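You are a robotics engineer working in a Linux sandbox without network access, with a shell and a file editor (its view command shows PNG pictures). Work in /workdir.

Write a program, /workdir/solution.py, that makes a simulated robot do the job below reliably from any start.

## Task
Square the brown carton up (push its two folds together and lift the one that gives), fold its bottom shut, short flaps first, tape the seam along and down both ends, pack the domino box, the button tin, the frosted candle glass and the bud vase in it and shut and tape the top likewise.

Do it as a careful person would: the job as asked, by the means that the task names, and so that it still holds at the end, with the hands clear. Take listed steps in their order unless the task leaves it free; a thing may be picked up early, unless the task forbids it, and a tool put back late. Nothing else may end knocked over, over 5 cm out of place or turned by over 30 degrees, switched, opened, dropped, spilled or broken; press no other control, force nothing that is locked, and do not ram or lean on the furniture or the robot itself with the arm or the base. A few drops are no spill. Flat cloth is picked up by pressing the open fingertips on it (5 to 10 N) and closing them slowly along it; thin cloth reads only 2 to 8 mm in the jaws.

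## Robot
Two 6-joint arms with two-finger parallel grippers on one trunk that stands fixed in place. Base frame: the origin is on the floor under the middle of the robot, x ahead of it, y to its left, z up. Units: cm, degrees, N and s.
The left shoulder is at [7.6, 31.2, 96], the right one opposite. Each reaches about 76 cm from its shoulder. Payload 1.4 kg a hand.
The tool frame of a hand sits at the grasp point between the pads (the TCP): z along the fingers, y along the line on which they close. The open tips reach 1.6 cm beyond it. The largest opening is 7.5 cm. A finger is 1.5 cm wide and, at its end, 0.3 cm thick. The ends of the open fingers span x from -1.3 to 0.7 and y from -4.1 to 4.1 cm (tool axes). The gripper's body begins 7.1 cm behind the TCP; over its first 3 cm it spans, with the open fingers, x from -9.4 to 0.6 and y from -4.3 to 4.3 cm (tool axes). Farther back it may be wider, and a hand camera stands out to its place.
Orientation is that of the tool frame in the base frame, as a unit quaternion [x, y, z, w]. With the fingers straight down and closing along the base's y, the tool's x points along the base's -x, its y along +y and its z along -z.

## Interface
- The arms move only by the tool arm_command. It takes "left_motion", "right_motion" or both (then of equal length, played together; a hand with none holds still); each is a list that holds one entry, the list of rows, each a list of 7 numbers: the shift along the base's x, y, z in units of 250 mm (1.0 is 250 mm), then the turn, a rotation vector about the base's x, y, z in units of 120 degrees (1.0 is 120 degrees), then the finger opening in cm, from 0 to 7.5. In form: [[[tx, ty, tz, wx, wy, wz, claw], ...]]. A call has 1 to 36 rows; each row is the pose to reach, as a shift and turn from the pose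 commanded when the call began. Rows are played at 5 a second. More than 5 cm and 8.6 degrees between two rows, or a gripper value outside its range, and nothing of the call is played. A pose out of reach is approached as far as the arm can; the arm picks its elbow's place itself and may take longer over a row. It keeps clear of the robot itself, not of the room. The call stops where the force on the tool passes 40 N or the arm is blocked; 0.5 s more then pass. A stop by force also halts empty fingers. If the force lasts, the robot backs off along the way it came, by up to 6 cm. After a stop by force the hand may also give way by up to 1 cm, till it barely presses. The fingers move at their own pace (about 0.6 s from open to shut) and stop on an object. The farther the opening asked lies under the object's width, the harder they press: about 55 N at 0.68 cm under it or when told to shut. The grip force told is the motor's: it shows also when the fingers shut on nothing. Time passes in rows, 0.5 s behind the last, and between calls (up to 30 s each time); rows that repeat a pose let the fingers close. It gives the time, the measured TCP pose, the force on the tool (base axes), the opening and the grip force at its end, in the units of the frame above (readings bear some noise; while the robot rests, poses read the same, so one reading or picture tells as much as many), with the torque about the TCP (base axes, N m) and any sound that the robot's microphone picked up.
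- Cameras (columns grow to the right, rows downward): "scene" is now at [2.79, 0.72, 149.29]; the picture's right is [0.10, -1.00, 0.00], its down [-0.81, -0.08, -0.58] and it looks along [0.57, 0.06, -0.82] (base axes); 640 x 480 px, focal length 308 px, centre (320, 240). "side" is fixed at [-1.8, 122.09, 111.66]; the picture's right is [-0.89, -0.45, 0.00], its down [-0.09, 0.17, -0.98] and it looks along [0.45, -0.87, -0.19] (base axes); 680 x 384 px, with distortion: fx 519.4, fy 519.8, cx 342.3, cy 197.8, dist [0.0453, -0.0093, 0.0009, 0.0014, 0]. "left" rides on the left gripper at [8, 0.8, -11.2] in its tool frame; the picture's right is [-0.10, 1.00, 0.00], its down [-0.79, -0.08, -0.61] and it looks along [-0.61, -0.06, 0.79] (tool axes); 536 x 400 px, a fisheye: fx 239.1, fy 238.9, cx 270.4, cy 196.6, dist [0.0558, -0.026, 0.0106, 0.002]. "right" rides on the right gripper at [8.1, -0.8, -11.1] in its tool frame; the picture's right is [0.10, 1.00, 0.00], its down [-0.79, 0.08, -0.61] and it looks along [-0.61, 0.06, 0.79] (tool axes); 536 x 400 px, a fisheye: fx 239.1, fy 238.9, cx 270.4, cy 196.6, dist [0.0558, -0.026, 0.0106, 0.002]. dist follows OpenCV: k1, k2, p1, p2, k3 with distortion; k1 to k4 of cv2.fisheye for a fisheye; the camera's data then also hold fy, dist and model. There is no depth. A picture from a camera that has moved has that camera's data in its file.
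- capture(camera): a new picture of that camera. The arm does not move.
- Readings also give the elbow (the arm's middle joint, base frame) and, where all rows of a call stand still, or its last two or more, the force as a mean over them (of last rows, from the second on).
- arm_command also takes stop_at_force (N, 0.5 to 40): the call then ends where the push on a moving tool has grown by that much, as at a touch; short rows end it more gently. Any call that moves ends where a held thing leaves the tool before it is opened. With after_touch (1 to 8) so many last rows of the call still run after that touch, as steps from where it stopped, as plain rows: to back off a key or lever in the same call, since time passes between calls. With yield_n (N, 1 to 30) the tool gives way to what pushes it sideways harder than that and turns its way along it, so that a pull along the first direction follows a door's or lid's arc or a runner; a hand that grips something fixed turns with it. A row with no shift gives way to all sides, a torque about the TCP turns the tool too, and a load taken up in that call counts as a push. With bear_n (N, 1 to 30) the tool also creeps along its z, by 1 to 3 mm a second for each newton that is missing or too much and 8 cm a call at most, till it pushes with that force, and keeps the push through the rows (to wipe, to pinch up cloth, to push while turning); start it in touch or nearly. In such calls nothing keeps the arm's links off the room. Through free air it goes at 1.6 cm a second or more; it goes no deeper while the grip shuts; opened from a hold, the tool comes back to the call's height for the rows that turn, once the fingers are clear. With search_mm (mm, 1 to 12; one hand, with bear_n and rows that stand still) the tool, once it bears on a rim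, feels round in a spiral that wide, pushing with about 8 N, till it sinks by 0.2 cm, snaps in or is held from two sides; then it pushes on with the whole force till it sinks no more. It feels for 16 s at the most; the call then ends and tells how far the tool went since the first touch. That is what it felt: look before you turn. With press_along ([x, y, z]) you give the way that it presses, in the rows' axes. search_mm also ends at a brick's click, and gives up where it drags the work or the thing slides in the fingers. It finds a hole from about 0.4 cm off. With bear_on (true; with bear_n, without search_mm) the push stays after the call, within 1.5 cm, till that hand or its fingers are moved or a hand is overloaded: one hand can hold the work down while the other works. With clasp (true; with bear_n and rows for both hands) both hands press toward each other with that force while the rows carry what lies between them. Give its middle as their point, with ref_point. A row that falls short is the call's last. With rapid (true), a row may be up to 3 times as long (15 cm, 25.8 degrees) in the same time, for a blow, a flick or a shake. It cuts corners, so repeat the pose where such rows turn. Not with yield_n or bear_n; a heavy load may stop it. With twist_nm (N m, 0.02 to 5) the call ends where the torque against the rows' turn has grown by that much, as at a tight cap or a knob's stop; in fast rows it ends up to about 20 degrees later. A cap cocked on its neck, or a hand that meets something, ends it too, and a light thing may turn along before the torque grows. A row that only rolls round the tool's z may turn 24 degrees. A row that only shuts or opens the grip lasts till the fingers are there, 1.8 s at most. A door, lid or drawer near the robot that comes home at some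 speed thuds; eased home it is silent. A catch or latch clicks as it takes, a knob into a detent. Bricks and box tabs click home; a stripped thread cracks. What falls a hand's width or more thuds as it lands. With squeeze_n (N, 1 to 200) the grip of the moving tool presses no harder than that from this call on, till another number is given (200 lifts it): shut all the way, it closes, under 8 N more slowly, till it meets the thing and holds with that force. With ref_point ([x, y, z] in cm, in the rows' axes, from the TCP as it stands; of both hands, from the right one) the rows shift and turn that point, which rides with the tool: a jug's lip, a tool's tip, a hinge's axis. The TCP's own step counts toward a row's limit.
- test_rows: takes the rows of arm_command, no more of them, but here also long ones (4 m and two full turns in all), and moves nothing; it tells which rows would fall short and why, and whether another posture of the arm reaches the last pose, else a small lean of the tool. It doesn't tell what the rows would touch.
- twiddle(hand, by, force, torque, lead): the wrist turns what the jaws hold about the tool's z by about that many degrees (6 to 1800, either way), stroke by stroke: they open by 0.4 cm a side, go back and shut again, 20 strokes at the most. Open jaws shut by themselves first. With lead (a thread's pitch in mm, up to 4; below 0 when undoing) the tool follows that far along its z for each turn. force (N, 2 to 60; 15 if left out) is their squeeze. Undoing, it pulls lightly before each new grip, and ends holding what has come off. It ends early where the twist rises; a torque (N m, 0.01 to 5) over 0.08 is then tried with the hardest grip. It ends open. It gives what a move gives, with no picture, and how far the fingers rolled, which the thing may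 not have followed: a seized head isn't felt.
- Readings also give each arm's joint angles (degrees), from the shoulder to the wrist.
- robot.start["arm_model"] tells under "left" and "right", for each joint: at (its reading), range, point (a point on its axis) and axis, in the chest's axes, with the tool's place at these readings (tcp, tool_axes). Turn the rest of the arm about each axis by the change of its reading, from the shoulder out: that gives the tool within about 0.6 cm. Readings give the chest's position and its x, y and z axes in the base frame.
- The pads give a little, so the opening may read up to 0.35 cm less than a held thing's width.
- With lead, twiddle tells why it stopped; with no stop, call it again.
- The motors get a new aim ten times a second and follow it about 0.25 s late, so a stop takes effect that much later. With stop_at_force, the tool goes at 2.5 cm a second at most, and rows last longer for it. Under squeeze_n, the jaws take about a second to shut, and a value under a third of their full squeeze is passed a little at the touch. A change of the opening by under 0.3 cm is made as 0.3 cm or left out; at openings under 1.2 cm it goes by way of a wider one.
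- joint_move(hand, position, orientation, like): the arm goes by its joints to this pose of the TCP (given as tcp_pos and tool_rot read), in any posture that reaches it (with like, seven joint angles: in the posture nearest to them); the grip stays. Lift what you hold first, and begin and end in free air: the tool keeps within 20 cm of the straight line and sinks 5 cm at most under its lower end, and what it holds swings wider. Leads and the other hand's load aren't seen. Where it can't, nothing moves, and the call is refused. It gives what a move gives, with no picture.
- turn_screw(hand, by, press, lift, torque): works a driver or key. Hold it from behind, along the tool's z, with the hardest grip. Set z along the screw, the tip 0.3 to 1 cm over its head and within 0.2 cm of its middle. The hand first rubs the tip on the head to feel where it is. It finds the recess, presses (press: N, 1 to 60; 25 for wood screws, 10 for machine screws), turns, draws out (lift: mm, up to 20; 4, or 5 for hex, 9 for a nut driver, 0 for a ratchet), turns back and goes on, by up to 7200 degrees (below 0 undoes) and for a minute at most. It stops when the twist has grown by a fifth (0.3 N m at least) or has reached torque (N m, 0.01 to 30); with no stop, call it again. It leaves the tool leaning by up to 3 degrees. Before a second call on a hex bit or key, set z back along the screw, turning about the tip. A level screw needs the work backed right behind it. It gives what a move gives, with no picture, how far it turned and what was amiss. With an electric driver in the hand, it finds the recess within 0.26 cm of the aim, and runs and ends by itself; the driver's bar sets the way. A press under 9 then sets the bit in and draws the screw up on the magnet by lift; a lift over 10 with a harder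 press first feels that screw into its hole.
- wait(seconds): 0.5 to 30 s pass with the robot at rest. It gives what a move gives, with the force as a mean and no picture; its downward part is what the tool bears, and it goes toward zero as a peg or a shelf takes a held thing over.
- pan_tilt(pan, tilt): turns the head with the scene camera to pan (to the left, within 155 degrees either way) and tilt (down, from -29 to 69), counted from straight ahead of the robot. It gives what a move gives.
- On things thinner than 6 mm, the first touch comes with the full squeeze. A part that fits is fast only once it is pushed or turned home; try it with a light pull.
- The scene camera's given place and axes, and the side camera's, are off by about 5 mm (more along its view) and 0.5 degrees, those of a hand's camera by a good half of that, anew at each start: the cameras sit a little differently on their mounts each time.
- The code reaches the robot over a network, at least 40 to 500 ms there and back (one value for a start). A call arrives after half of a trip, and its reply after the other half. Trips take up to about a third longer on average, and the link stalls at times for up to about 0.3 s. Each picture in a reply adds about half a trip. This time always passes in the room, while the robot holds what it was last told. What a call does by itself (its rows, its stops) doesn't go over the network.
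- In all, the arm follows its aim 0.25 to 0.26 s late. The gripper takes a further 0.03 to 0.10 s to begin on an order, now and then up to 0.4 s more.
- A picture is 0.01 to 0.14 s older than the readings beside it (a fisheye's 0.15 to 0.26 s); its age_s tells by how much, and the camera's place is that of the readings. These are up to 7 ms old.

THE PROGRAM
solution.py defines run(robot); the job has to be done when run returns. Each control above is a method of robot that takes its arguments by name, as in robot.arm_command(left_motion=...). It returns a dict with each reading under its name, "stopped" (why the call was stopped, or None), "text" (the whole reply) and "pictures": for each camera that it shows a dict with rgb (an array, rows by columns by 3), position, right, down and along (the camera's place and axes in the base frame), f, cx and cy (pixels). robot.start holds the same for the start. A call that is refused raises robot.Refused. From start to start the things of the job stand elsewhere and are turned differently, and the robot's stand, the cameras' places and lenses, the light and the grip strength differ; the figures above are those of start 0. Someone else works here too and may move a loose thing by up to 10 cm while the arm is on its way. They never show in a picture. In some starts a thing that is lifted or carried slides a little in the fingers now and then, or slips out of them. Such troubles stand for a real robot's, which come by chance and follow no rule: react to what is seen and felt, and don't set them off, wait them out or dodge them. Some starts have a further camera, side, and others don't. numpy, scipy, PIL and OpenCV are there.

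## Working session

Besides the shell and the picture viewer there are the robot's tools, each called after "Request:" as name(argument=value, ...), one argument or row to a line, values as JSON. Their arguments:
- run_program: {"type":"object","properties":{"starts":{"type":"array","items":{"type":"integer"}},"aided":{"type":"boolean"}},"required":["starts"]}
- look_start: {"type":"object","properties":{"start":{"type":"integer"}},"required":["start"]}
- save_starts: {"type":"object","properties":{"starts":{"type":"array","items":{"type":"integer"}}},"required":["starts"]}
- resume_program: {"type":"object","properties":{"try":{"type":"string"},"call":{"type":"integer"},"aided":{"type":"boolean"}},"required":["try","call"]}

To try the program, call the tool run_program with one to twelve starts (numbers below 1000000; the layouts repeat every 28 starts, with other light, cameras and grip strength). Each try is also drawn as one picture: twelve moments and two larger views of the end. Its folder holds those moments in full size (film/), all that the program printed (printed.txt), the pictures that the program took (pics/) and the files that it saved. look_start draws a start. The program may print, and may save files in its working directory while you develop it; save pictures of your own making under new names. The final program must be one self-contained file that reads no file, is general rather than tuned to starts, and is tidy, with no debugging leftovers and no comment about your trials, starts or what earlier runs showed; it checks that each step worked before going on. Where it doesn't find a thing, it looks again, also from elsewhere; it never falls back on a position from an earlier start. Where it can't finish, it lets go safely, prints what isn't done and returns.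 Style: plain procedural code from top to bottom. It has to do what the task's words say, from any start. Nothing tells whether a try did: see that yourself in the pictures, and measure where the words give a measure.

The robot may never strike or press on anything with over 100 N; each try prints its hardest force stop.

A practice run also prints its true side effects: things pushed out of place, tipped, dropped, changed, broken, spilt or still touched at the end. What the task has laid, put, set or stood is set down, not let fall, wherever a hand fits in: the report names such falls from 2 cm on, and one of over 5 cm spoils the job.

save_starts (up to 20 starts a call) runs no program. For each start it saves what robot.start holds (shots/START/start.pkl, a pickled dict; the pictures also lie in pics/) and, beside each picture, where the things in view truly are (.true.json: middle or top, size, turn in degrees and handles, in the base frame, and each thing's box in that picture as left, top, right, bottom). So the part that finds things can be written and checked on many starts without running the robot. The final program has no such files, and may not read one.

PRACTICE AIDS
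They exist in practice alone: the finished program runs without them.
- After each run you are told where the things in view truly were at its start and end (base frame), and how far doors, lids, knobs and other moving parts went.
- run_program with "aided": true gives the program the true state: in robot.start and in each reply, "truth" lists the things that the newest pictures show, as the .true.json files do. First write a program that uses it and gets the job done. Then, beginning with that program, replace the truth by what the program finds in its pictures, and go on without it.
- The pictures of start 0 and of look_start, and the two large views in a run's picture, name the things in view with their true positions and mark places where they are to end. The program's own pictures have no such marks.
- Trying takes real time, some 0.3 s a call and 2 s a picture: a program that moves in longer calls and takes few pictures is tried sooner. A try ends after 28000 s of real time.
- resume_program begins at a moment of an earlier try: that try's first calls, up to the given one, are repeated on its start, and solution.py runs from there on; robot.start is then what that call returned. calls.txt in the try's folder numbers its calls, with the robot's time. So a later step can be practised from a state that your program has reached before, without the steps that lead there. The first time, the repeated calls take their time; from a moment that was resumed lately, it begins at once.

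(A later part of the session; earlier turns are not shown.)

```bash
cd /workdir && cat src/10_kin.py src/20_motion.py
```

```text
"""Makes up a flat carton, tapes its bottom, packs four things in it, and shuts and tapes its top.

Lengths are in cm, angles in degrees, forces in N. A pose is (place, axes) or (place, axes, opening).
"""
import itertools

import cv2
import numpy as np
from scipy import ndimage, optimize
from scipy.spatial.transform import Rotation

X, Y, Z = np.eye(3)
TABLE = 74.0
SIDE = {'left': 1.0, 'right': -1.0}
OTHER = {'left': 'right', 'right': 'left'}
DOWN = np.diag([-1.0, 1.0, -1.0])


class Trouble(Exception):
    """A step did not work."""


# ---------------------------------------------------------------- geometry

def vec(*numbers):
    return np.array(numbers, float)


def unit(v):
    return np.asarray(v, float) / np.linalg.norm(v)


def capped(v, length):
    return v * min(1.0, length / max(np.linalg.norm(v), 1e-6))


def sin(angle):
    return np.sin(np.radians(angle))


def cos(angle):
    return np.cos(np.radians(angle))


def bearing(v):
    return np.degrees(np.arctan2(v[1], v[0]))


def wrap(angle, period=360):
    return (angle + period / 2) % period - period / 2


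def turned(v):
    return cv2.Rodrigues(np.radians(v))[0]


def rot(axis, angle):
    return turned(unit(axis) * angle)


def rotvec(R):
    return Rotation.from_matrix(R).as_rotvec(degrees=True)


def frame(z, x):
    """Tool axes with the fingers along z and the camera side as near to x as may be."""
    z = unit(z)
    x = unit(x - z * np.dot(x, z))
    return np.column_stack([x, np.cross(z, x), z])


def leaning(toward, lean):
    """Tool axes with the fingers down, but pointing toward this side by lean; the camera is on the other side."""
    return frame(toward * sin(lean) - Z * cos(lean), -toward)


# ---------------------------------------------------------------- the arms

LOW = vec(-148, -88, 2, -88, 2, -118)
HIGH = vec(173, 118, 175, 88, 178, 118)
STIFFNESS = vec(80, 80, 80, 10, 10, 10)


def joints_for(hand, p, R):
    """The six joint angles of a pose, and the degrees left to the nearest joint's end (below 0: out of reach)."""
    s = SIDE[hand]
    w = p - 16.63 * R[:, 2] - 4.4 * R[:, 0] - vec(6, 30 * s, 96)
    pan = bearing(w)
    A = rot(Z, -pan) @ R
    pitch = bearing((A[2, 2], A[0, 2])) % 360
    lean = np.degrees(np.arcsin(np.clip(A[1, 2], -1, 1)))
    out, up = np.hypot(w[0], w[1]) - 2 - 7.4 * sin(pitch), w[2] - 7.4 * cos(pitch)
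    stretch = (out ** 2 + up ** 2 - 26.4 ** 2 - 25.224 ** 2) / (2 * 26.4 * 25.224)
    bend = np.degrees(np.arccos(np.clip(stretch, -1, 1)))
    shoulder = bearing((up, out)) - bearing((26.4 + 25.224 * cos(bend), 25.224 * sin(bend)))
    elbow = bend + 13.76
    roll = bearing(((rot(Y, pitch) @ rot(X, -lean)).T @ A)[:, 0])
    q = vec(-s * pan, shoulder, elbow, pitch - shoulder - elbow, 90 + s * lean, -s * roll)
    return q, min((q - LOW).min(), (HIGH - q).min(), bend - 10 if stretch < 1 else -10 - 100 * (stretch - 1))


def chain(hand, q):
    """The tool's place and axes at these joint angles, with a point on each joint's axis and that axis."""
    s = SIDE[hand]
    p, R = vec(6, 30 * s, 96), np.eye(3)
    links = (((0, 0, 0), -s * Z, 0), ((2, 0, 0), Y, 0), ((0, 0, 26.4), Y, 90), ((24.5, 0, 6), Y, 90),
             ((0, 0, -7.4), s * X, 90), ((0, 0, 0), s * Z, 0))
    points, axes = [], []
    for (shift, axis, zero), angle in zip(links, q):
        p = p + R @ shift
        points.append(p)
        axes.append(R @ axis)
        R = R @ turned(axis * (angle - zero))
    return p + R @ vec(-4.4, 0, -16.63), R @ DOWN, np.array(points), np.array(axes)


def room(hand, p, R):
    return joints_for(hand, p, R)[1]


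def reachable(hand, p, R, margin=3.0):
    """The tool's axes, turned as little as is needed for the arm to reach p."""
    for _ in range(30):
        if room(hand, p, R) >= margin:
            break
        R = max((rot(axis, d) @ R for axis in (X, Y, Z) for d in (-1.5, 1.5)), key=lambda Q: room(hand, p, Q))
    return R


def bending(hand, q, push, at):
    """How far the soft joints give when a point of the tool pushes with this force."""
    p, R, points, axes = chain(hand, q)
    return np.degrees(np.cross(axes, (p + R @ at - points) / 100) @ push / STIFFNESS)


def loaded(hand, p, R, push, at=(0, 0, 1.3)):
    """The pose to ask for so that the arm rests at p, R while a point of the tool pushes with this force."""
    q = joints_for(hand, p, R)[0]
    return chain(hand, q + bending(hand, q, push, at))[:2]


def tips_at(hand, tip, R, opening, push=(0, 0, 0)):
    """The pose that puts the point between the fingertips at tip, pushing with this force."""
    R = reachable(hand, tip - 1.5 * R[:, 2], R, 5)
    return (*loaded(hand, tip - 1.5 * R[:, 2], R, push), opening)


def hand_balls(hand, p, R, opening):
    """Balls (x, y, z, radius) that fill the fingers, the hand, its camera and the wrist."""
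    balls = []
    for z, back, half in ((1.3, -0.7, 0.2), (0.2, -1.8, 0.35), (-1.2, -3.0, 0.55), (-2.8, -4.4, 0.75),
                          (-4.4, -6.0, 0.95), (-6.0, -8.3, 1.15)):
        for x in np.linspace(0.6 - half, back, int(2 - back / 1.3)):
            balls += [(x, s * (opening / 2 + half), z, half) for s in (1, -1)]
    balls += [(x, y, -8.0, 0.95) for x in np.linspace(-8.6, -0.2, 6) for y in np.linspace(-3.5, 3.5, 5)]
    balls += [(-4.4, 0, z, 3.0) for z in (-11, -13, -15, -17.5)] + [(-8.2, 0, -9.6, 1.5)]
    balls += [(x, 0.6 * SIDE[hand], -11.8, 0.6) for x in (0, 1.5, 3, 4.5, 6)] + [(8.4, 0.8 * SIDE[hand], -11.8, 1.9)]
    balls = np.array(balls)
    balls[:, :3] = p + balls[:, :3] @ R.T
    return balls


def arm_balls(hand, p, R):
    """Balls that fill the wrist motor and the two long links."""
    _, _, points, axes = chain(hand, joints_for(hand, p, R)[0])
    balls = [(*(points[4] + SIDE[hand] * d * axes[4]), 4.0) for d in (0.0, 4.0, 8.0)]
    for a, b in ((3, 2), (2, 1)):
        balls += [(*(points[a] + f * (points[b] - points[a])), 4.5) for f in np.linspace(0, 1, 7)]
    return np.array(balls)


def gap_to_block(balls, middle, axes, half):
    """The least distance from the balls to a block (below 0 inside it)."""
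    d = np.abs((balls[:, :3] - middle) @ axes) - half
    return (np.linalg.norm(np.maximum(d, 0), axis=1) + np.minimum(d.max(1), 0) - balls[:, 3]).min()


def gap_to_trunk(balls):
    return (np.maximum(balls[:, 0] - 16.5, balls[:, 2] - 91.5) - balls[:, 3]).min()


# ---------------------------------------------------------------- moving

LINK = {}       # the robot and its last reply
AIM = {}        # for each hand: the pose that is wanted
SENT = {}       # the pose that was commanded for it
HEADING = {}    # the way that each joint last went, from -1 to 1
LOAD = {}       # the weight in the hand, and its place in the tool's axes
TAKEN = {}      # the pose at which the hand took that weight up
EMPTY = (0.0, np.zeros(3))


def begin(robot):
    LINK.update(robot=robot, reply=robot.start)
    for hand in SIDE:
        AIM[hand] = (*pose(hand), float(np.clip(opening(hand), 0, 7.5)))
        SENT[hand] = pose(hand)
        HEADING[hand], LOAD[hand] = np.zeros(6), EMPTY


def call(name, **arguments):
    robot = LINK['robot']
    try:
        reply = getattr(robot, name)(**arguments)
    except robot.Refused as refusal:
        raise Trouble(f'the robot refused: {refusal}')
    if 'left_tcp_pos' in reply:
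        LINK['reply'] = reply
    return reply


def pose(hand):
    reply = LINK['reply']
    return vec(*reply[hand + '_tcp_pos']), Rotation.from_quat(reply[hand + '_tool_rot']).as_matrix()


def fingertips(hand):
    p, R = pose(hand)
    return p + 1.5 * R[:, 2]


def opening(hand):
    return LINK['reply'][hand + '_gripper_width']


def between(a, b, f):
    return a[0] + f * (b[0] - a[0]), turned(f * rotvec(b[1] @ a[1].T)) @ a[1]


def rows_apart(a, b, shift, turn):
    return max(np.linalg.norm(b[0] - a[0]) / shift, np.linalg.norm(rotvec(b[1] @ a[1].T)) / turn)


def lead(hand, before, after):
    """The command that takes the hand to a pose: each joint is sent ahead by what friction and load keep it back."""
    q = joints_for(hand, *after[:2])[0]
    way = HEADING[hand] = np.clip(HEADING[hand] + (q - joints_for(hand, *before[:2])[0]) / 0.3, -1, 1)
    reach = np.linalg.norm(after[0][:2] - 10 * after[1][:2, 2] - vec(6, 30 * SIDE[hand]))
    lag = vec(0.25, 0.026 * reach, 0.6 if way[2] > 0 else 0.95, 1.2, 0.75, 0.75)
    q = q + way * lag + bending(hand, q, LOAD[hand][0] * Z, LOAD[hand][1])
    return (*chain(hand, np.clip(q, LOW + 0.5, HIGH - 0.5))[:2], after[2])


def send(hand):
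    """Commands a hand's pose outright. Rows count from the commanded pose, and one that falls short shifts it."""
    call('joint_move', hand=hand, position=SENT[hand][0].tolist(), like=LINK['reply'][hand + '_joint angles'],
         orientation=Rotation.from_matrix(SENT[hand][1]).as_quat().tolist())


def halt(hands, stopped):
    """After a call that ended early: makes the poses at which the hands stand their commanded ones, as a stop does."""
    for hand in hands:
        SENT[hand], AIM[hand], HEADING[hand] = pose(hand), (*pose(hand), AIM[hand][2]), np.zeros(6)
    for hand in () if stopped else hands:
        send(hand)


def move(left=None, right=None, speed=20.0, turn=38.0, **how):
    """Takes one or both hands through their poses, in step with each other. Gives the sounds heard meanwhile."""
    ways = {hand: way if isinstance(way, list) else [way] for hand, way in (('left', left), ('right', right)) if way}
    track = {hand: [] for hand in ways}
    for k in range(max(map(len, ways.values()))):
        start = dict(AIM)
        goal = {hand: way[min(k, len(way) - 1)] for hand, way in ways.items()}
        count = int(max(rows_apart(start[hand], goal[hand], speed / 5, turn / 5) for hand in ways) + 0.999) or 1
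        for f in np.arange(1, count + 1) / count:
            step = {}
            for hand in ways:
                p, R = between(start[hand], goal[hand], f)
                before, AIM[hand] = AIM[hand], (p, reachable(hand, p, R), goal[hand][2])
                step[hand] = (track[hand][-1] if track[hand] else SENT[hand], lead(hand, before, AIM[hand]))
            parts = int(max(rows_apart(*pair, 4.9, 8.5) for pair in step.values())) + 1
            for hand, (a, b) in step.items():
                track[hand] += [(*between(a, b, part / parts), b[2]) for part in range(1, parts + 1)]
    sounds = ''
    for first in range(0, len(next(iter(track.values()))), 36):
        rows = {hand + '_motion': [[[*((p - SENT[hand][0]) / 25).tolist(), *(rotvec(R @ SENT[hand][1].T) / 120).tolist(),
                                     float(g)] for p, R, g in track[hand][first:first + 36]]] for hand in ways}
        reply = call('arm_command', **rows, **how)
        sounds += str(reply.get('heard', ''))
        if reply['stopped'] or 'out of reach' in reply['text']:
            halt(ways, reply['stopped'])
            raise Trouble(reply['stopped'] or 'a pose was out of reach')
        SENT.update({hand: track[hand][first:first + 36][-1][:2] for hand in ways})
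    return sounds


def swing(hand, goal):
    """Poses that take the hand to the goal by turning all joints evenly, without sagging on the way."""
    start = AIM[hand]
    q0, q1 = (joints_for(hand, *end[:2])[0] for end in (start, goal))
    count = int(np.abs(q1 - q0).max() / 12) + 1
    way = []
    for f in np.arange(1, count + 1) / count:
        p, R = chain(hand, q0 + f * (q1 - q0))[:2]
        way.append((vec(*p[:2], max(p[2], start[0][2] + f * (goal[0][2] - start[0][2]))), R, goal[2]))
    return way


def grip(hand, width, force=30):
    """Opens or shuts the fingers where they are, and tells how wide they stand."""
    move(**{hand: [(*AIM[hand][:2], width)] * 2}, squeeze_n=force)
    return opening(hand)


def rest(*hands):
    """Takes the hands out to the sides, where they hide little."""
    move(**{hand: swing(hand, (vec(30, 42 * SIDE[hand], 106), leaning(X, 20), 7.5)) for hand in hands}, speed=24)
    for hand in hands:
        if rows_apart(pose(hand), AIM[hand], 0.8, 2.2) > 1:
            send(hand)


def shifted(hand, by, width=None):
    p, R, g = AIM[hand]
    return p + by, R, g if width is None else width


def felt(hand, at=(0, 0, 1.3)):
    """The force with which a point of the tool pushes, from how far the joints stand off their aim."""
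    p, R = pose(hand)
    q = joints_for(hand, p, R)[0]
    _, _, points, axes = chain(hand, q)
    torque = STIFFNESS * np.radians(joints_for(hand, *AIM[hand][:2])[0] - q)
    trust = vec(1, 1, 1, 4, 6, 6)
    return np.linalg.lstsq(np.cross(axes, (p + R @ at - points) / 100) * trust[:, None], torque * trust, rcond=None)[0]
```

```bash
cd /workdir && cat src/30_world.py src/32_vision.py
```

```text
# ---------------------------------------------------------------- what stands on the table

SIZE = {
    'domino box': (11.0, 5.0, 3.4), 'button tin': (8.5, 5.2, 3.4), 'frosted candle glass': (5.4, 5.4, 6.4),
    'bud vase': (4.8, 4.8, 7.2), 'tape gun': (30.7, 12.5, 5.8), 'tall shaker': (7.6, 3.9, 9.5),
    'short shaker': (6.0, 3.9, 5.5), 'leaflet': (1.0, 42.0, 29.7),
}
WORLD = {}      # for each thing that has been found: its middle and its turn
EDGES = {}      # the table's near, right and left edge
PACKED = []     # the things that are in the carton
PLACES = {}     # where the carton is to be for each kind of work
CARTON = {}     # how the carton was last seen
GUESSES = []    # how it may have become since

# How the carton's axes (across, along, toward the end being worked on) lie in each of its stances.
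LYING = np.column_stack([Z, Y, -X])
STANDING = np.eye(3)
ON_END = np.column_stack([-Y, Z, -X])
FLAT = 88.7     # the shear of the flat carton


def block_of(name, place=None):
    """The middle, axes and half sizes of a block round a thing, where it stands or at another place."""
    (middle, turn), size = place or WORLD[name], vec(*SIZE[name])
    axes = rot(Z, turn) @ rot(Y, 30 * (name == 'leaflet'))
    return vec(*middle[:2], TABLE) + axes[:, 2] * size[2] / 2, axes, size / 2


def side_wall():
    """The room's wall that runs along the table's right edge, as a block."""
    return vec(50, EDGES['right'] - 11.5, 100), np.eye(3), vec(80, 10, 100)


def is_round(name):
    return SIZE[name][0] == SIZE[name][1]


def inside_table(p):
    return np.min([p[0] - EDGES['near'], p[1] - EDGES['right'], EDGES['left'] - p[1]], axis=0)


# ---------------------------------------------------------------- seeing

# Redness and blueness against the table's green, the least and the most brightness, and the spread of the hue.
COLOURS = {
    'card': (0.415, -0.12, -2.0, 1.2, 0.05), 'red': (1.1, 0.0, -1.5, 1.0, 0.15), 'blue': (-0.1, 0.55, -1.5, 0.8, 0.2),
    'orange': (0.65, -0.52, -1.2, 0.8, 0.13), 'grey': (0.19, 0.17, -0.45, 1.0, 0.04), 'beige': (0.21, 0.07, -0.2, 0.7, 0.04),
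    'white': (0.24, 0.12, 0.55, 2.0, 0.08),
}
GREEN = {}      # the table's colour in each camera
OFFSET = np.zeros(3)    # what is to be added to places seen by the scene camera to get the arms' places


def project(pic, points):
    """The pixels at which a picture shows these points."""
    x, y, z = np.moveaxis((points - pic['position']) @ pic['axes'], -1, 0)
    if pic.get('model') == 'fisheye':
        r = np.hypot(x, y) + 1e-9
        a = np.minimum(np.arctan2(r, z), 1.6)
        scale = a * np.polyval([*pic['dist'][3::-1], 1], a * a) / r
    else:
        scale = 1 / np.maximum(z, 1e-3)
    return np.stack([pic['cx'] + pic['f'] * x * scale, pic['cy'] + pic['f'] * y * scale], -1)


def read_picture(camera, pic):
    """Adds to a picture each pixel's redness, blueness and brightness against the table's."""
    logs = np.log(cv2.GaussianBlur(pic['rgb'].astype(np.float32), (0, 0), 0.7) + 4)
    red, green, blue = np.moveaxis(logs, -1, 0)
    table = (red - green < -0.08) & (np.abs(blue - green + 0.15) < 0.2) & (green > 3.5)
    if table.sum() > 4000 or camera not in GREEN:
        GREEN[camera] = np.median(logs[table], axis=0) if table.any() else np.log(vec(76, 92, 79))
    red, green, blue = np.moveaxis(logs - GREEN[camera].astype(np.float32), -1, 0)
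    return dict(pic, tints=np.dstack([red - green, blue - green, (red + green + blue) / 3, np.ones_like(red)]),
                cx=pic['cx'] - 0.5, cy=pic['cy'] - 0.5,
                axes=np.column_stack([pic['right'], pic['down'], pic['along']]),
                position=vec(*pic['position']) + OFFSET * (camera == 'scene'))


def picture(camera):
    return read_picture(camera, call('capture', camera=camera)['pictures'][camera])


def likeness(tints, colour):
    """For each pixel: 1 where it has the colour, -1 where it shows the table, 0 where it shows something else."""
    u, v, dim, bright, spread = COLOURS[colour]
    redness, blueness, light, free = np.moveaxis(tints, -1, 0)
    part = (redness * u + blueness * v) / (u * u + v * v)
    astray = np.hypot(redness - np.clip(part, -0.3, 1.35) * u, blueness - np.clip(part, -0.3, 1.35) * v)
    fits = np.clip(2 - astray / np.maximum(spread * part, 0.06), 0, 1) * np.where(part < 0.5, light < 0.4, (light > dim) & (light < bright))
    return np.clip(4 * part - 2, -1, 1) * fits * free


def from_above(pic, image, level, step=1.0):
    """The image laid on a level over the table, with the place of each of its cells."""
    places = np.stack([*np.mgrid[14:100:step, -78:64:step], np.full(np.mgrid[14:100:step, -78:64:step][0].shape, level)], -1)
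    pixels = project(pic, places).astype(np.float32)
    return cv2.remap(image.astype(np.float32), pixels[..., 0], pixels[..., 1], cv2.INTER_LINEAR), places


def zoomed(pic, points, margin, size):
    """The part of a picture that shows these points and a margin around them, enlarged to a given size."""
    pixels = project(pic, np.vstack([points + margin * way for way in (X, -X, Y, -Y)]))
    low, high = np.maximum(pixels.min(0), -50), np.minimum(pixels.max(0), 700)
    scale = size / max((high - low).max(), 10)
    shape = np.maximum((high - low) * scale, 4).astype(int)
    tints = cv2.warpAffine(pic['tints'], np.column_stack([np.eye(2), -low]) * scale, tuple(shape.tolist()))
    return dict(pic, tints=tints, f=pic['f'] * scale, cx=(pic['cx'] - low[0]) * scale, cy=(pic['cy'] - low[1]) * scale)


def paint(pic, parts):
    """An image that holds in each pixel the number of the last of these convex parts that covers it."""
    labels = np.zeros(pic['tints'].shape[:2], np.uint8)
    for number, points in enumerate(parts, 1):
        hull = cv2.convexHull(np.clip(project(pic, points) * 16, -1e6, 1e6).astype(np.int32))
        cv2.fillConvexPoly(labels, hull, number, shift=4)
    return labels


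def climb(worth, start, steps, rounds=4):
    """Changes numbers by ever smaller steps for as long as their worth grows."""
    best, value = np.array(start, float), worth(start)
    for level in range(rounds):
        for _ in range(8):
            before = value
            for change in np.diag(steps)[np.nonzero(steps)] / 2 ** level:
                for trial in (best + change, best - change):
                    new = worth(trial)
                    if new > value:
                        best, value = trial, new
                        break
            if value == before:
                break
    return best, value


def brick(size, middle):
    return np.array(list(itertools.product((-0.5, 0.5), repeat=3))) * size + middle


def rounded(*rings, middle=(0, 0)):
    """Points on level rings (radius, height)."""
    return np.array([(middle[0] + r * cos(a), middle[1] + r * sin(a), z) for r, z in rings for a in range(0, 360, 20)])


def shape_of(name):
    """The coloured convex parts of a thing, as it stands on the table."""
    length, width, height = SIZE[name]
    if name == 'tape gun':
        return [('red', brick((12.6, 2.0, 3.6), (-9.0, -1.75, 2.9))), ('orange', rounded((5.3, 0.6), (5.3, 5.4), middle=(3.5, 0.8))),
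                ('red', rounded((3.4, 5.6), middle=(3.5, 0.8)))]
    if name == 'bud vase':
        return [('orange', rounded((1.7, 0), (2.4, 1.5), (2.4, 3.0), (1.3, 5.0))), ('orange', rounded((1.2, 5.0), (1.4, 7.1)))]
    if name == 'frosted candle glass':
        return [('grey', rounded((2.2, 0.6), (2.75, 6.6)))]
    if name == 'leaflet':
        return [('white', brick((0, width, height), (0, 0, height / 2)) @ rot(Y, 30).T)]
    if 'shaker' in name:
        return [('beige', np.vstack([rounded((1.6, 0.3), (2.2, height - 0.4), middle=(end * (length / 2 - 1.7), 0)) for end in (1, -1)]))]
    return [('red' if name == 'domino box' else 'blue', brick(SIZE[name], (0, 0, height / 2)))]


def placed(shape, x, y, turn):
    return [points @ rot(Z, turn).T + vec(x, y, TABLE) for _, points in shape]


def parts_of(name):
    return placed(shape_of(name), *WORLD[name][0][:2], WORLD[name][1]) if name in WORLD else []


def spill(like, inside):
    """How much of a colour shows just outside an outline."""
    rim = ndimage.binary_dilation(inside, iterations=8) & ~ndimage.binary_dilation(inside, iterations=3)
    return np.maximum(like, 0)[rim].sum() / max(rim.sum(), 1)


def fit_thing(pic, name, place, reach=4.0):
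    """Fits a thing's outline near a place. Gives how well it shows there (1 at best), and its place."""
    shape = shape_of(name)
    start = vec(*place[0][:2], place[1])
    view = zoomed(pic, np.vstack(placed(shape, *start)), reach, 150)
    maps = [likeness(view['tints'], colour) for colour, _ in shape]

    def worth(numbers):
        labels = paint(view, placed(shape, *numbers))
        return sum(like[labels == number].sum() for number, like in enumerate(maps, 1))
    steps = vec(1.6, 1.6, 0 if is_round(name) else 12)
    best, value = climb(worth, start, steps, 5)
    inside = paint(view, placed(shape, *best)) > 0
    area = max(view['tints'][inside, 3].sum(), 0.6 * inside.sum(), 200)
    return value / area - spill(np.max(maps, axis=0), inside), (best[:2], best[2])


def find_thing(pic, name):
    """Tries the likeliest spots on the table for a thing. Gives how well it shows at the best one, and its place."""
    colour, points = shape_of(name)[name == 'tape gun']
    middle = points.mean(0)
    like, places = from_above(pic, likeness(pic['tints'], colour), TABLE + middle[2])
    blur = min(SIZE[name][1] / 3, 8)
    blobs = ndimage.gaussian_filter(np.maximum(like, 0), blur) - ndimage.gaussian_filter(np.maximum(like, 0), 2 * blur)
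    peaks = (blobs == ndimage.maximum_filter(blobs, 5)) & (inside_table(np.moveaxis(places, -1, 0)) > -1)
    turns = [0] if is_round(name) or name == 'leaflet' else range(0, 360 if name == 'tape gun' else 180, 45)
    found = [fit_thing(pic, name, WORLD[name])] if name in WORLD else []
    if not found or found[0][0] < 0.65:
        for spot in places[peaks][np.argsort(-blobs[peaks])[:3]]:
            found += [fit_thing(pic, name, (spot - rot(Z, turn) @ middle, turn), reach=6) for turn in turns]
    return max(found, key=lambda one: one[0], default=(0, None))


def claim(pic, parts):
    """Marks the pixels of something that has been found, so that they count for nothing else."""
    pic['tints'][ndimage.binary_dilation(paint(pic, parts) > 0), 3] = 0


def find_edges(pic):
    green, places = from_above(pic, np.hypot(pic['tints'][..., 0], pic['tints'][..., 1]) < 0.1, TABLE, 0.5)
    top = places[ndimage.binary_opening(green > 0.5, iterations=2)]
    if len(top) < 4000:
        raise Trouble('the table is not to be seen')
    EDGES.update(near=np.percentile(top[:, 0], 0.3), right=np.percentile(top[:, 1], 0.2), left=np.percentile(top[:, 1], 99.8))


def carton_panels(numbers):
    """The corners of the carton's walls and flaps, and its middle, for x, y, turn, shear and four flap angles."""
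    x, y, turn, shear, *flaps = numbers
    across, along = 7.67 * vec(cos(shear), sin(shear), 0), 11.17 * Y
    panels = []
    for middle, half, height, angle in zip((across, -across, along, -along), (along, along, across, across), (5.1, 5.1, 4.7, 4.7), flaps):
        out = unit(np.cross(half, Z))
        out *= np.sign(out @ middle)
        middle, narrow = middle + 0.17 * out, half - 0.2 * unit(half)
        low, high = middle - height * Z, middle + height * Z
        rim = high + 7.5 * (cos(angle) * Z - sin(angle) * out)
        foot = low - 7.5 * (out if CARTON['shut'] else Z)
        panels += [(low - half, low + half, high + half, high - half), (high - narrow, high + narrow, rim + narrow, rim - narrow),
                   (low - narrow, low + narrow, foot + narrow, foot - narrow)]
    panels = np.array(panels) @ (rot(Z, turn) @ CARTON['stance']).T
    mid = vec(x, y, TABLE - panels[..., 2].min())
    return panels + mid, mid


def carton_numbers():
    return vec(*CARTON['mid'][:2], CARTON['turn'], CARTON['shear'], *CARTON['flaps'])


def fit_carton(pic, start):
    """Fits the carton's outline and the edges between its panels.

    Gives how much of the picture that explains, how well it shows (1 at best), and its numbers."""
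    view = zoomed(pic, carton_panels(start)[0].reshape(-1, 3), 6, 260)
    card, tape = likeness(view['tints'], 'card'), likeness(view['tints'], 'orange')
    like = np.where(tape > 0, np.maximum(tape, card), card)
    behind = paint(view, parts_of('leaflet')) > 0
    like[behind] -= np.maximum(likeness(view['tints'], 'white'), 0)[behind] + 0.2 * (like[behind] <= 0)
    weight, light = np.maximum(card, 0), np.clip(view['tints'][..., 2], -0.3, 0.7)
    layers = [(like - 6 * weight * light ** 2).ravel(), weight.ravel(), (weight * light).ravel()]

    def labels(numbers):
        panels = carton_panels(numbers)[0]
        middles = panels.mean(1)
        return paint(view, panels[np.argsort(middles[:, 2] - np.linalg.norm(middles - pic['position'], axis=1))])

    def worth(numbers):
        each = labels(numbers).ravel()
        gain, area, total = (np.bincount(each, layer, 13)[1:] for layer in layers)
        unlikely = 5 * np.abs((numbers - start)[3:]).sum() + 50 * np.maximum(numbers[4:] - 98, 0).sum()
        return gain.sum() + 6 * (total ** 2 / (area + 1e-3)).sum() - unlikely
    locked = abs(CARTON['shear']) > 80 or CARTON['shut'] or max(CARTON['flaps'][2:]) > 70
    best = climb(worth, start, vec(2, 2, 6, 0, 0, 0, 0, 0), 2)[0]
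    best, value = climb(worth, best, vec(1, 1, 3, 0 if locked else 6, *[12 * CARTON['stance'][2, 2]] * 4), 5)
    inside = labels(best) > 0
    shows = like[inside].sum() / max(np.abs(like[inside]).sum(), 0.7 * inside.sum(), 200) - 2 * spill(like * ~behind, inside)
    return value * (pic['f'] / view['f']) ** 2, shows, best


def keep_carton(numbers):
    panels, mid = carton_panels(numbers)
    CARTON.update(mid=mid, turn=numbers[2], shear=numbers[3], flaps=list(numbers[4:]))
    corners = (panels.reshape(-1, 3) - mid) @ rot(Z, numbers[2])
    WORLD['carton'] = (mid + rot(Z, numbers[2]) @ (corners.max(0) + corners.min(0)) / 2, numbers[2])
    SIZE['carton'] = tuple(np.ptp(corners, axis=0))
    return mid, rot(Z, numbers[2])


def expect(**changes):
    """Notes what the next step is to make of the carton."""
    GUESSES.append(dict(GUESSES[-1] if GUESSES else CARTON, **changes))


def see_carton():
    """Looks whether the carton is as it was or as expected, if need be farther around. Gives its middle and its axes."""
    pic, guesses, fits = picture('scene'), GUESSES + [dict(CARTON)], []
    for off in sorted(itertools.product((0, -7, 7), (0, -7, 7), (0, -25, 25)), key=np.count_nonzero):
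        for guess in guesses:
            CARTON.update(guess)
            fits.append((*fit_carton(pic, carton_numbers() + vec(*off, 0, 0, 0, 0, 0)), guess))
        _, shows, numbers, guess = max(fits, key=lambda fit: fit[0])
        if shows > 0.85:
            break
    if shows < 0.65:
        CARTON.update(guesses[-1])
        raise Trouble('the carton is not to be made out')
    CARTON.update(guess)
    GUESSES.clear()
    return keep_carton(numbers)


def find_flat(pic):
    """Finds the flat carton. Its bottom flaps are those that leave the short wall on the left in the upper layer."""
    like, places = from_above(pic, likeness(pic['tints'], 'card'), TABLE + 0.7, 0.5)
    patches = ndimage.label(ndimage.binary_opening(like > 0.3, iterations=3) & (inside_table(np.moveaxis(places, -1, 0)) > -2)
                            & (places[..., 0] < EDGES['near'] + 60))[0]
    if not patches.any():
        return False
    middle, size, turn = cv2.minAreaRect(places[patches == np.bincount(patches.ravel())[1:].argmax() + 1][:, :2].astype(np.float32))
    CARTON.update(stance=LYING, shut=False, shear=-FLAT, flaps=[0, 0, 0, 0])
    _, shows, best = fit_carton(pic, vec(*middle, wrap(turn + 90 * (size[0] > size[1]), 180), -FLAT, 0, 0, 0, 0))
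    mid, A = keep_carton(best)
    spots = mid + 0.3 * Z + np.arange(-11, 11.1, 0.5)[:, None, None] * A[:, 0] + np.arange(-6, 6.01, 0.1)[:, None] * A[:, 1]
    pixels = project(pic, spots).astype(np.float32)
    light = cv2.remap(pic['tints'][..., 2], pixels[..., 0], pixels[..., 1], cv2.INTER_LINEAR).mean(0)
    groove = (light[:-14] + light[14:]) / 2 - light[7:-7]
    if groove[:40].max() > groove[-40:].max():
        keep_carton(best + vec(0, 0, wrap(best[2] + 180) - best[2], 0, 0, 0, 0, 0))
    print('flat', shows, groove[:40].max() * 100, groove[-40:].max() * 100)
    if shows < 0.7:
        CARTON.clear()
    return bool(CARTON)


def look():
    """Finds all that stands on the table. Gives the names of the things that show well."""
    pic, shown = picture('scene'), []
    if not PLACES or not EDGES:
        find_edges(pic)
    for name in ('leaflet', 'carton', 'tape gun', 'tall shaker', 'short shaker', 'bud vase', 'button tin', 'domino box', 'frosted candle glass'):
        if name == 'carton':
            if CARTON or find_flat(pic):
                claim(pic, carton_panels(carton_numbers())[0])
                shown.append(name)
        elif name not in PACKED:
            shows, place = find_thing(pic, name)
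            if shows > (0.33 if name in ('leaflet', 'domino box') else 0.45):
                WORLD[name] = (place[0], 0 if is_round(name) else place[1])
                claim(pic, parts_of(name))
                shown.append(name)
    return shown


def look_for(*names):
    """Looks till these things show well, also with the head turned and the hands drawn farther back."""
    for pan, out in ((0, 0), (15, 7), (-15, 7)):
        if out:
            move(**{hand: (vec(30 - out, 42 * SIDE[hand], 108), leaning(X, 10), AIM[hand][2]) for hand in SIDE})
            call('pan_tilt', pan=pan, tilt=55)
        missing = set(names) - set(look())
        if out:
            call('pan_tilt', pan=0, tilt=55)
        if not missing:
            return
    raise Trouble('not found: ' + ', '.join(missing))


def finger_astray(pic, hand):
    """How far the scene camera sees the tip of a hand's nearer finger from where the arm's readings put it."""
    p, R = pose(hand)
    side, half = -np.sign(R[0, 1]), opening(hand) / 2
    edge = ((0.6, 0.8, 0.3), (-0.8, 0.8, 0.3), (-2.3, -0.8, 0.75), (-7.0, -5.6, 2.0), (0.6, -5.6, 2.0))
    finger = p + np.array([(x, side * (half + y), z) for x, z, thick in edge for y in (0, thick)]) @ R.T
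    window = p + R @ vec(0, side * half, 0.8) + rounded((2.4, 0))
    view = zoomed(pic, window, 3, 200)
    redness, blueness, light, _ = np.moveaxis(view['tints'], -1, 0)
    dim = np.min([(-0.17 - light) * 6, (blueness + 0.06) * 25, (redness - 0.07) * 25], axis=0)
    grey = np.clip(np.maximum((blueness - 0.08) * 15, dim), -1, 1)

    def worth(off):
        near, inside = (paint(view, [part + vec(*off, 0)]) > 0 for part in (window, finger))
        return (grey[near & inside].sum() - np.maximum(grey, 0)[near & ~inside].sum()) / max((near & inside).sum(), 50)
    return max((climb(worth, start, vec(0.5, 0.5)) for start in itertools.product((-1.2, 0, 1.2), (-1, 0, 1))), key=lambda found: found[1])


def calibrate():
    """Shows the scene camera both hands' fingertips, to learn how far off it sees things."""
    middle = vec(*PLACES['folding'], TABLE + 13)
    ways = {hand: tips_at(hand, middle + 8 * SIDE[hand] * Y, leaning(-SIDE[hand] * Y, 42), 5) for hand in SIDE}
    move(**{hand: swing(hand, (ways[hand][0] + 9 * Z, *ways[hand][1:])) + [ways[hand]] for hand in SIDE})
    pic = picture('scene')
    found = [off for off, shows in (finger_astray(pic, hand) for hand in SIDE) if shows > 0.5]
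    print('calibrate', *[finger_astray(pic, hand) for hand in SIDE])
    OFFSET[:2] -= np.sum(found, axis=0) / (len(found) + 0.3)
    move(**{hand: shifted(hand, 9 * Z) for hand in SIDE})
    rest('left', 'right')
```

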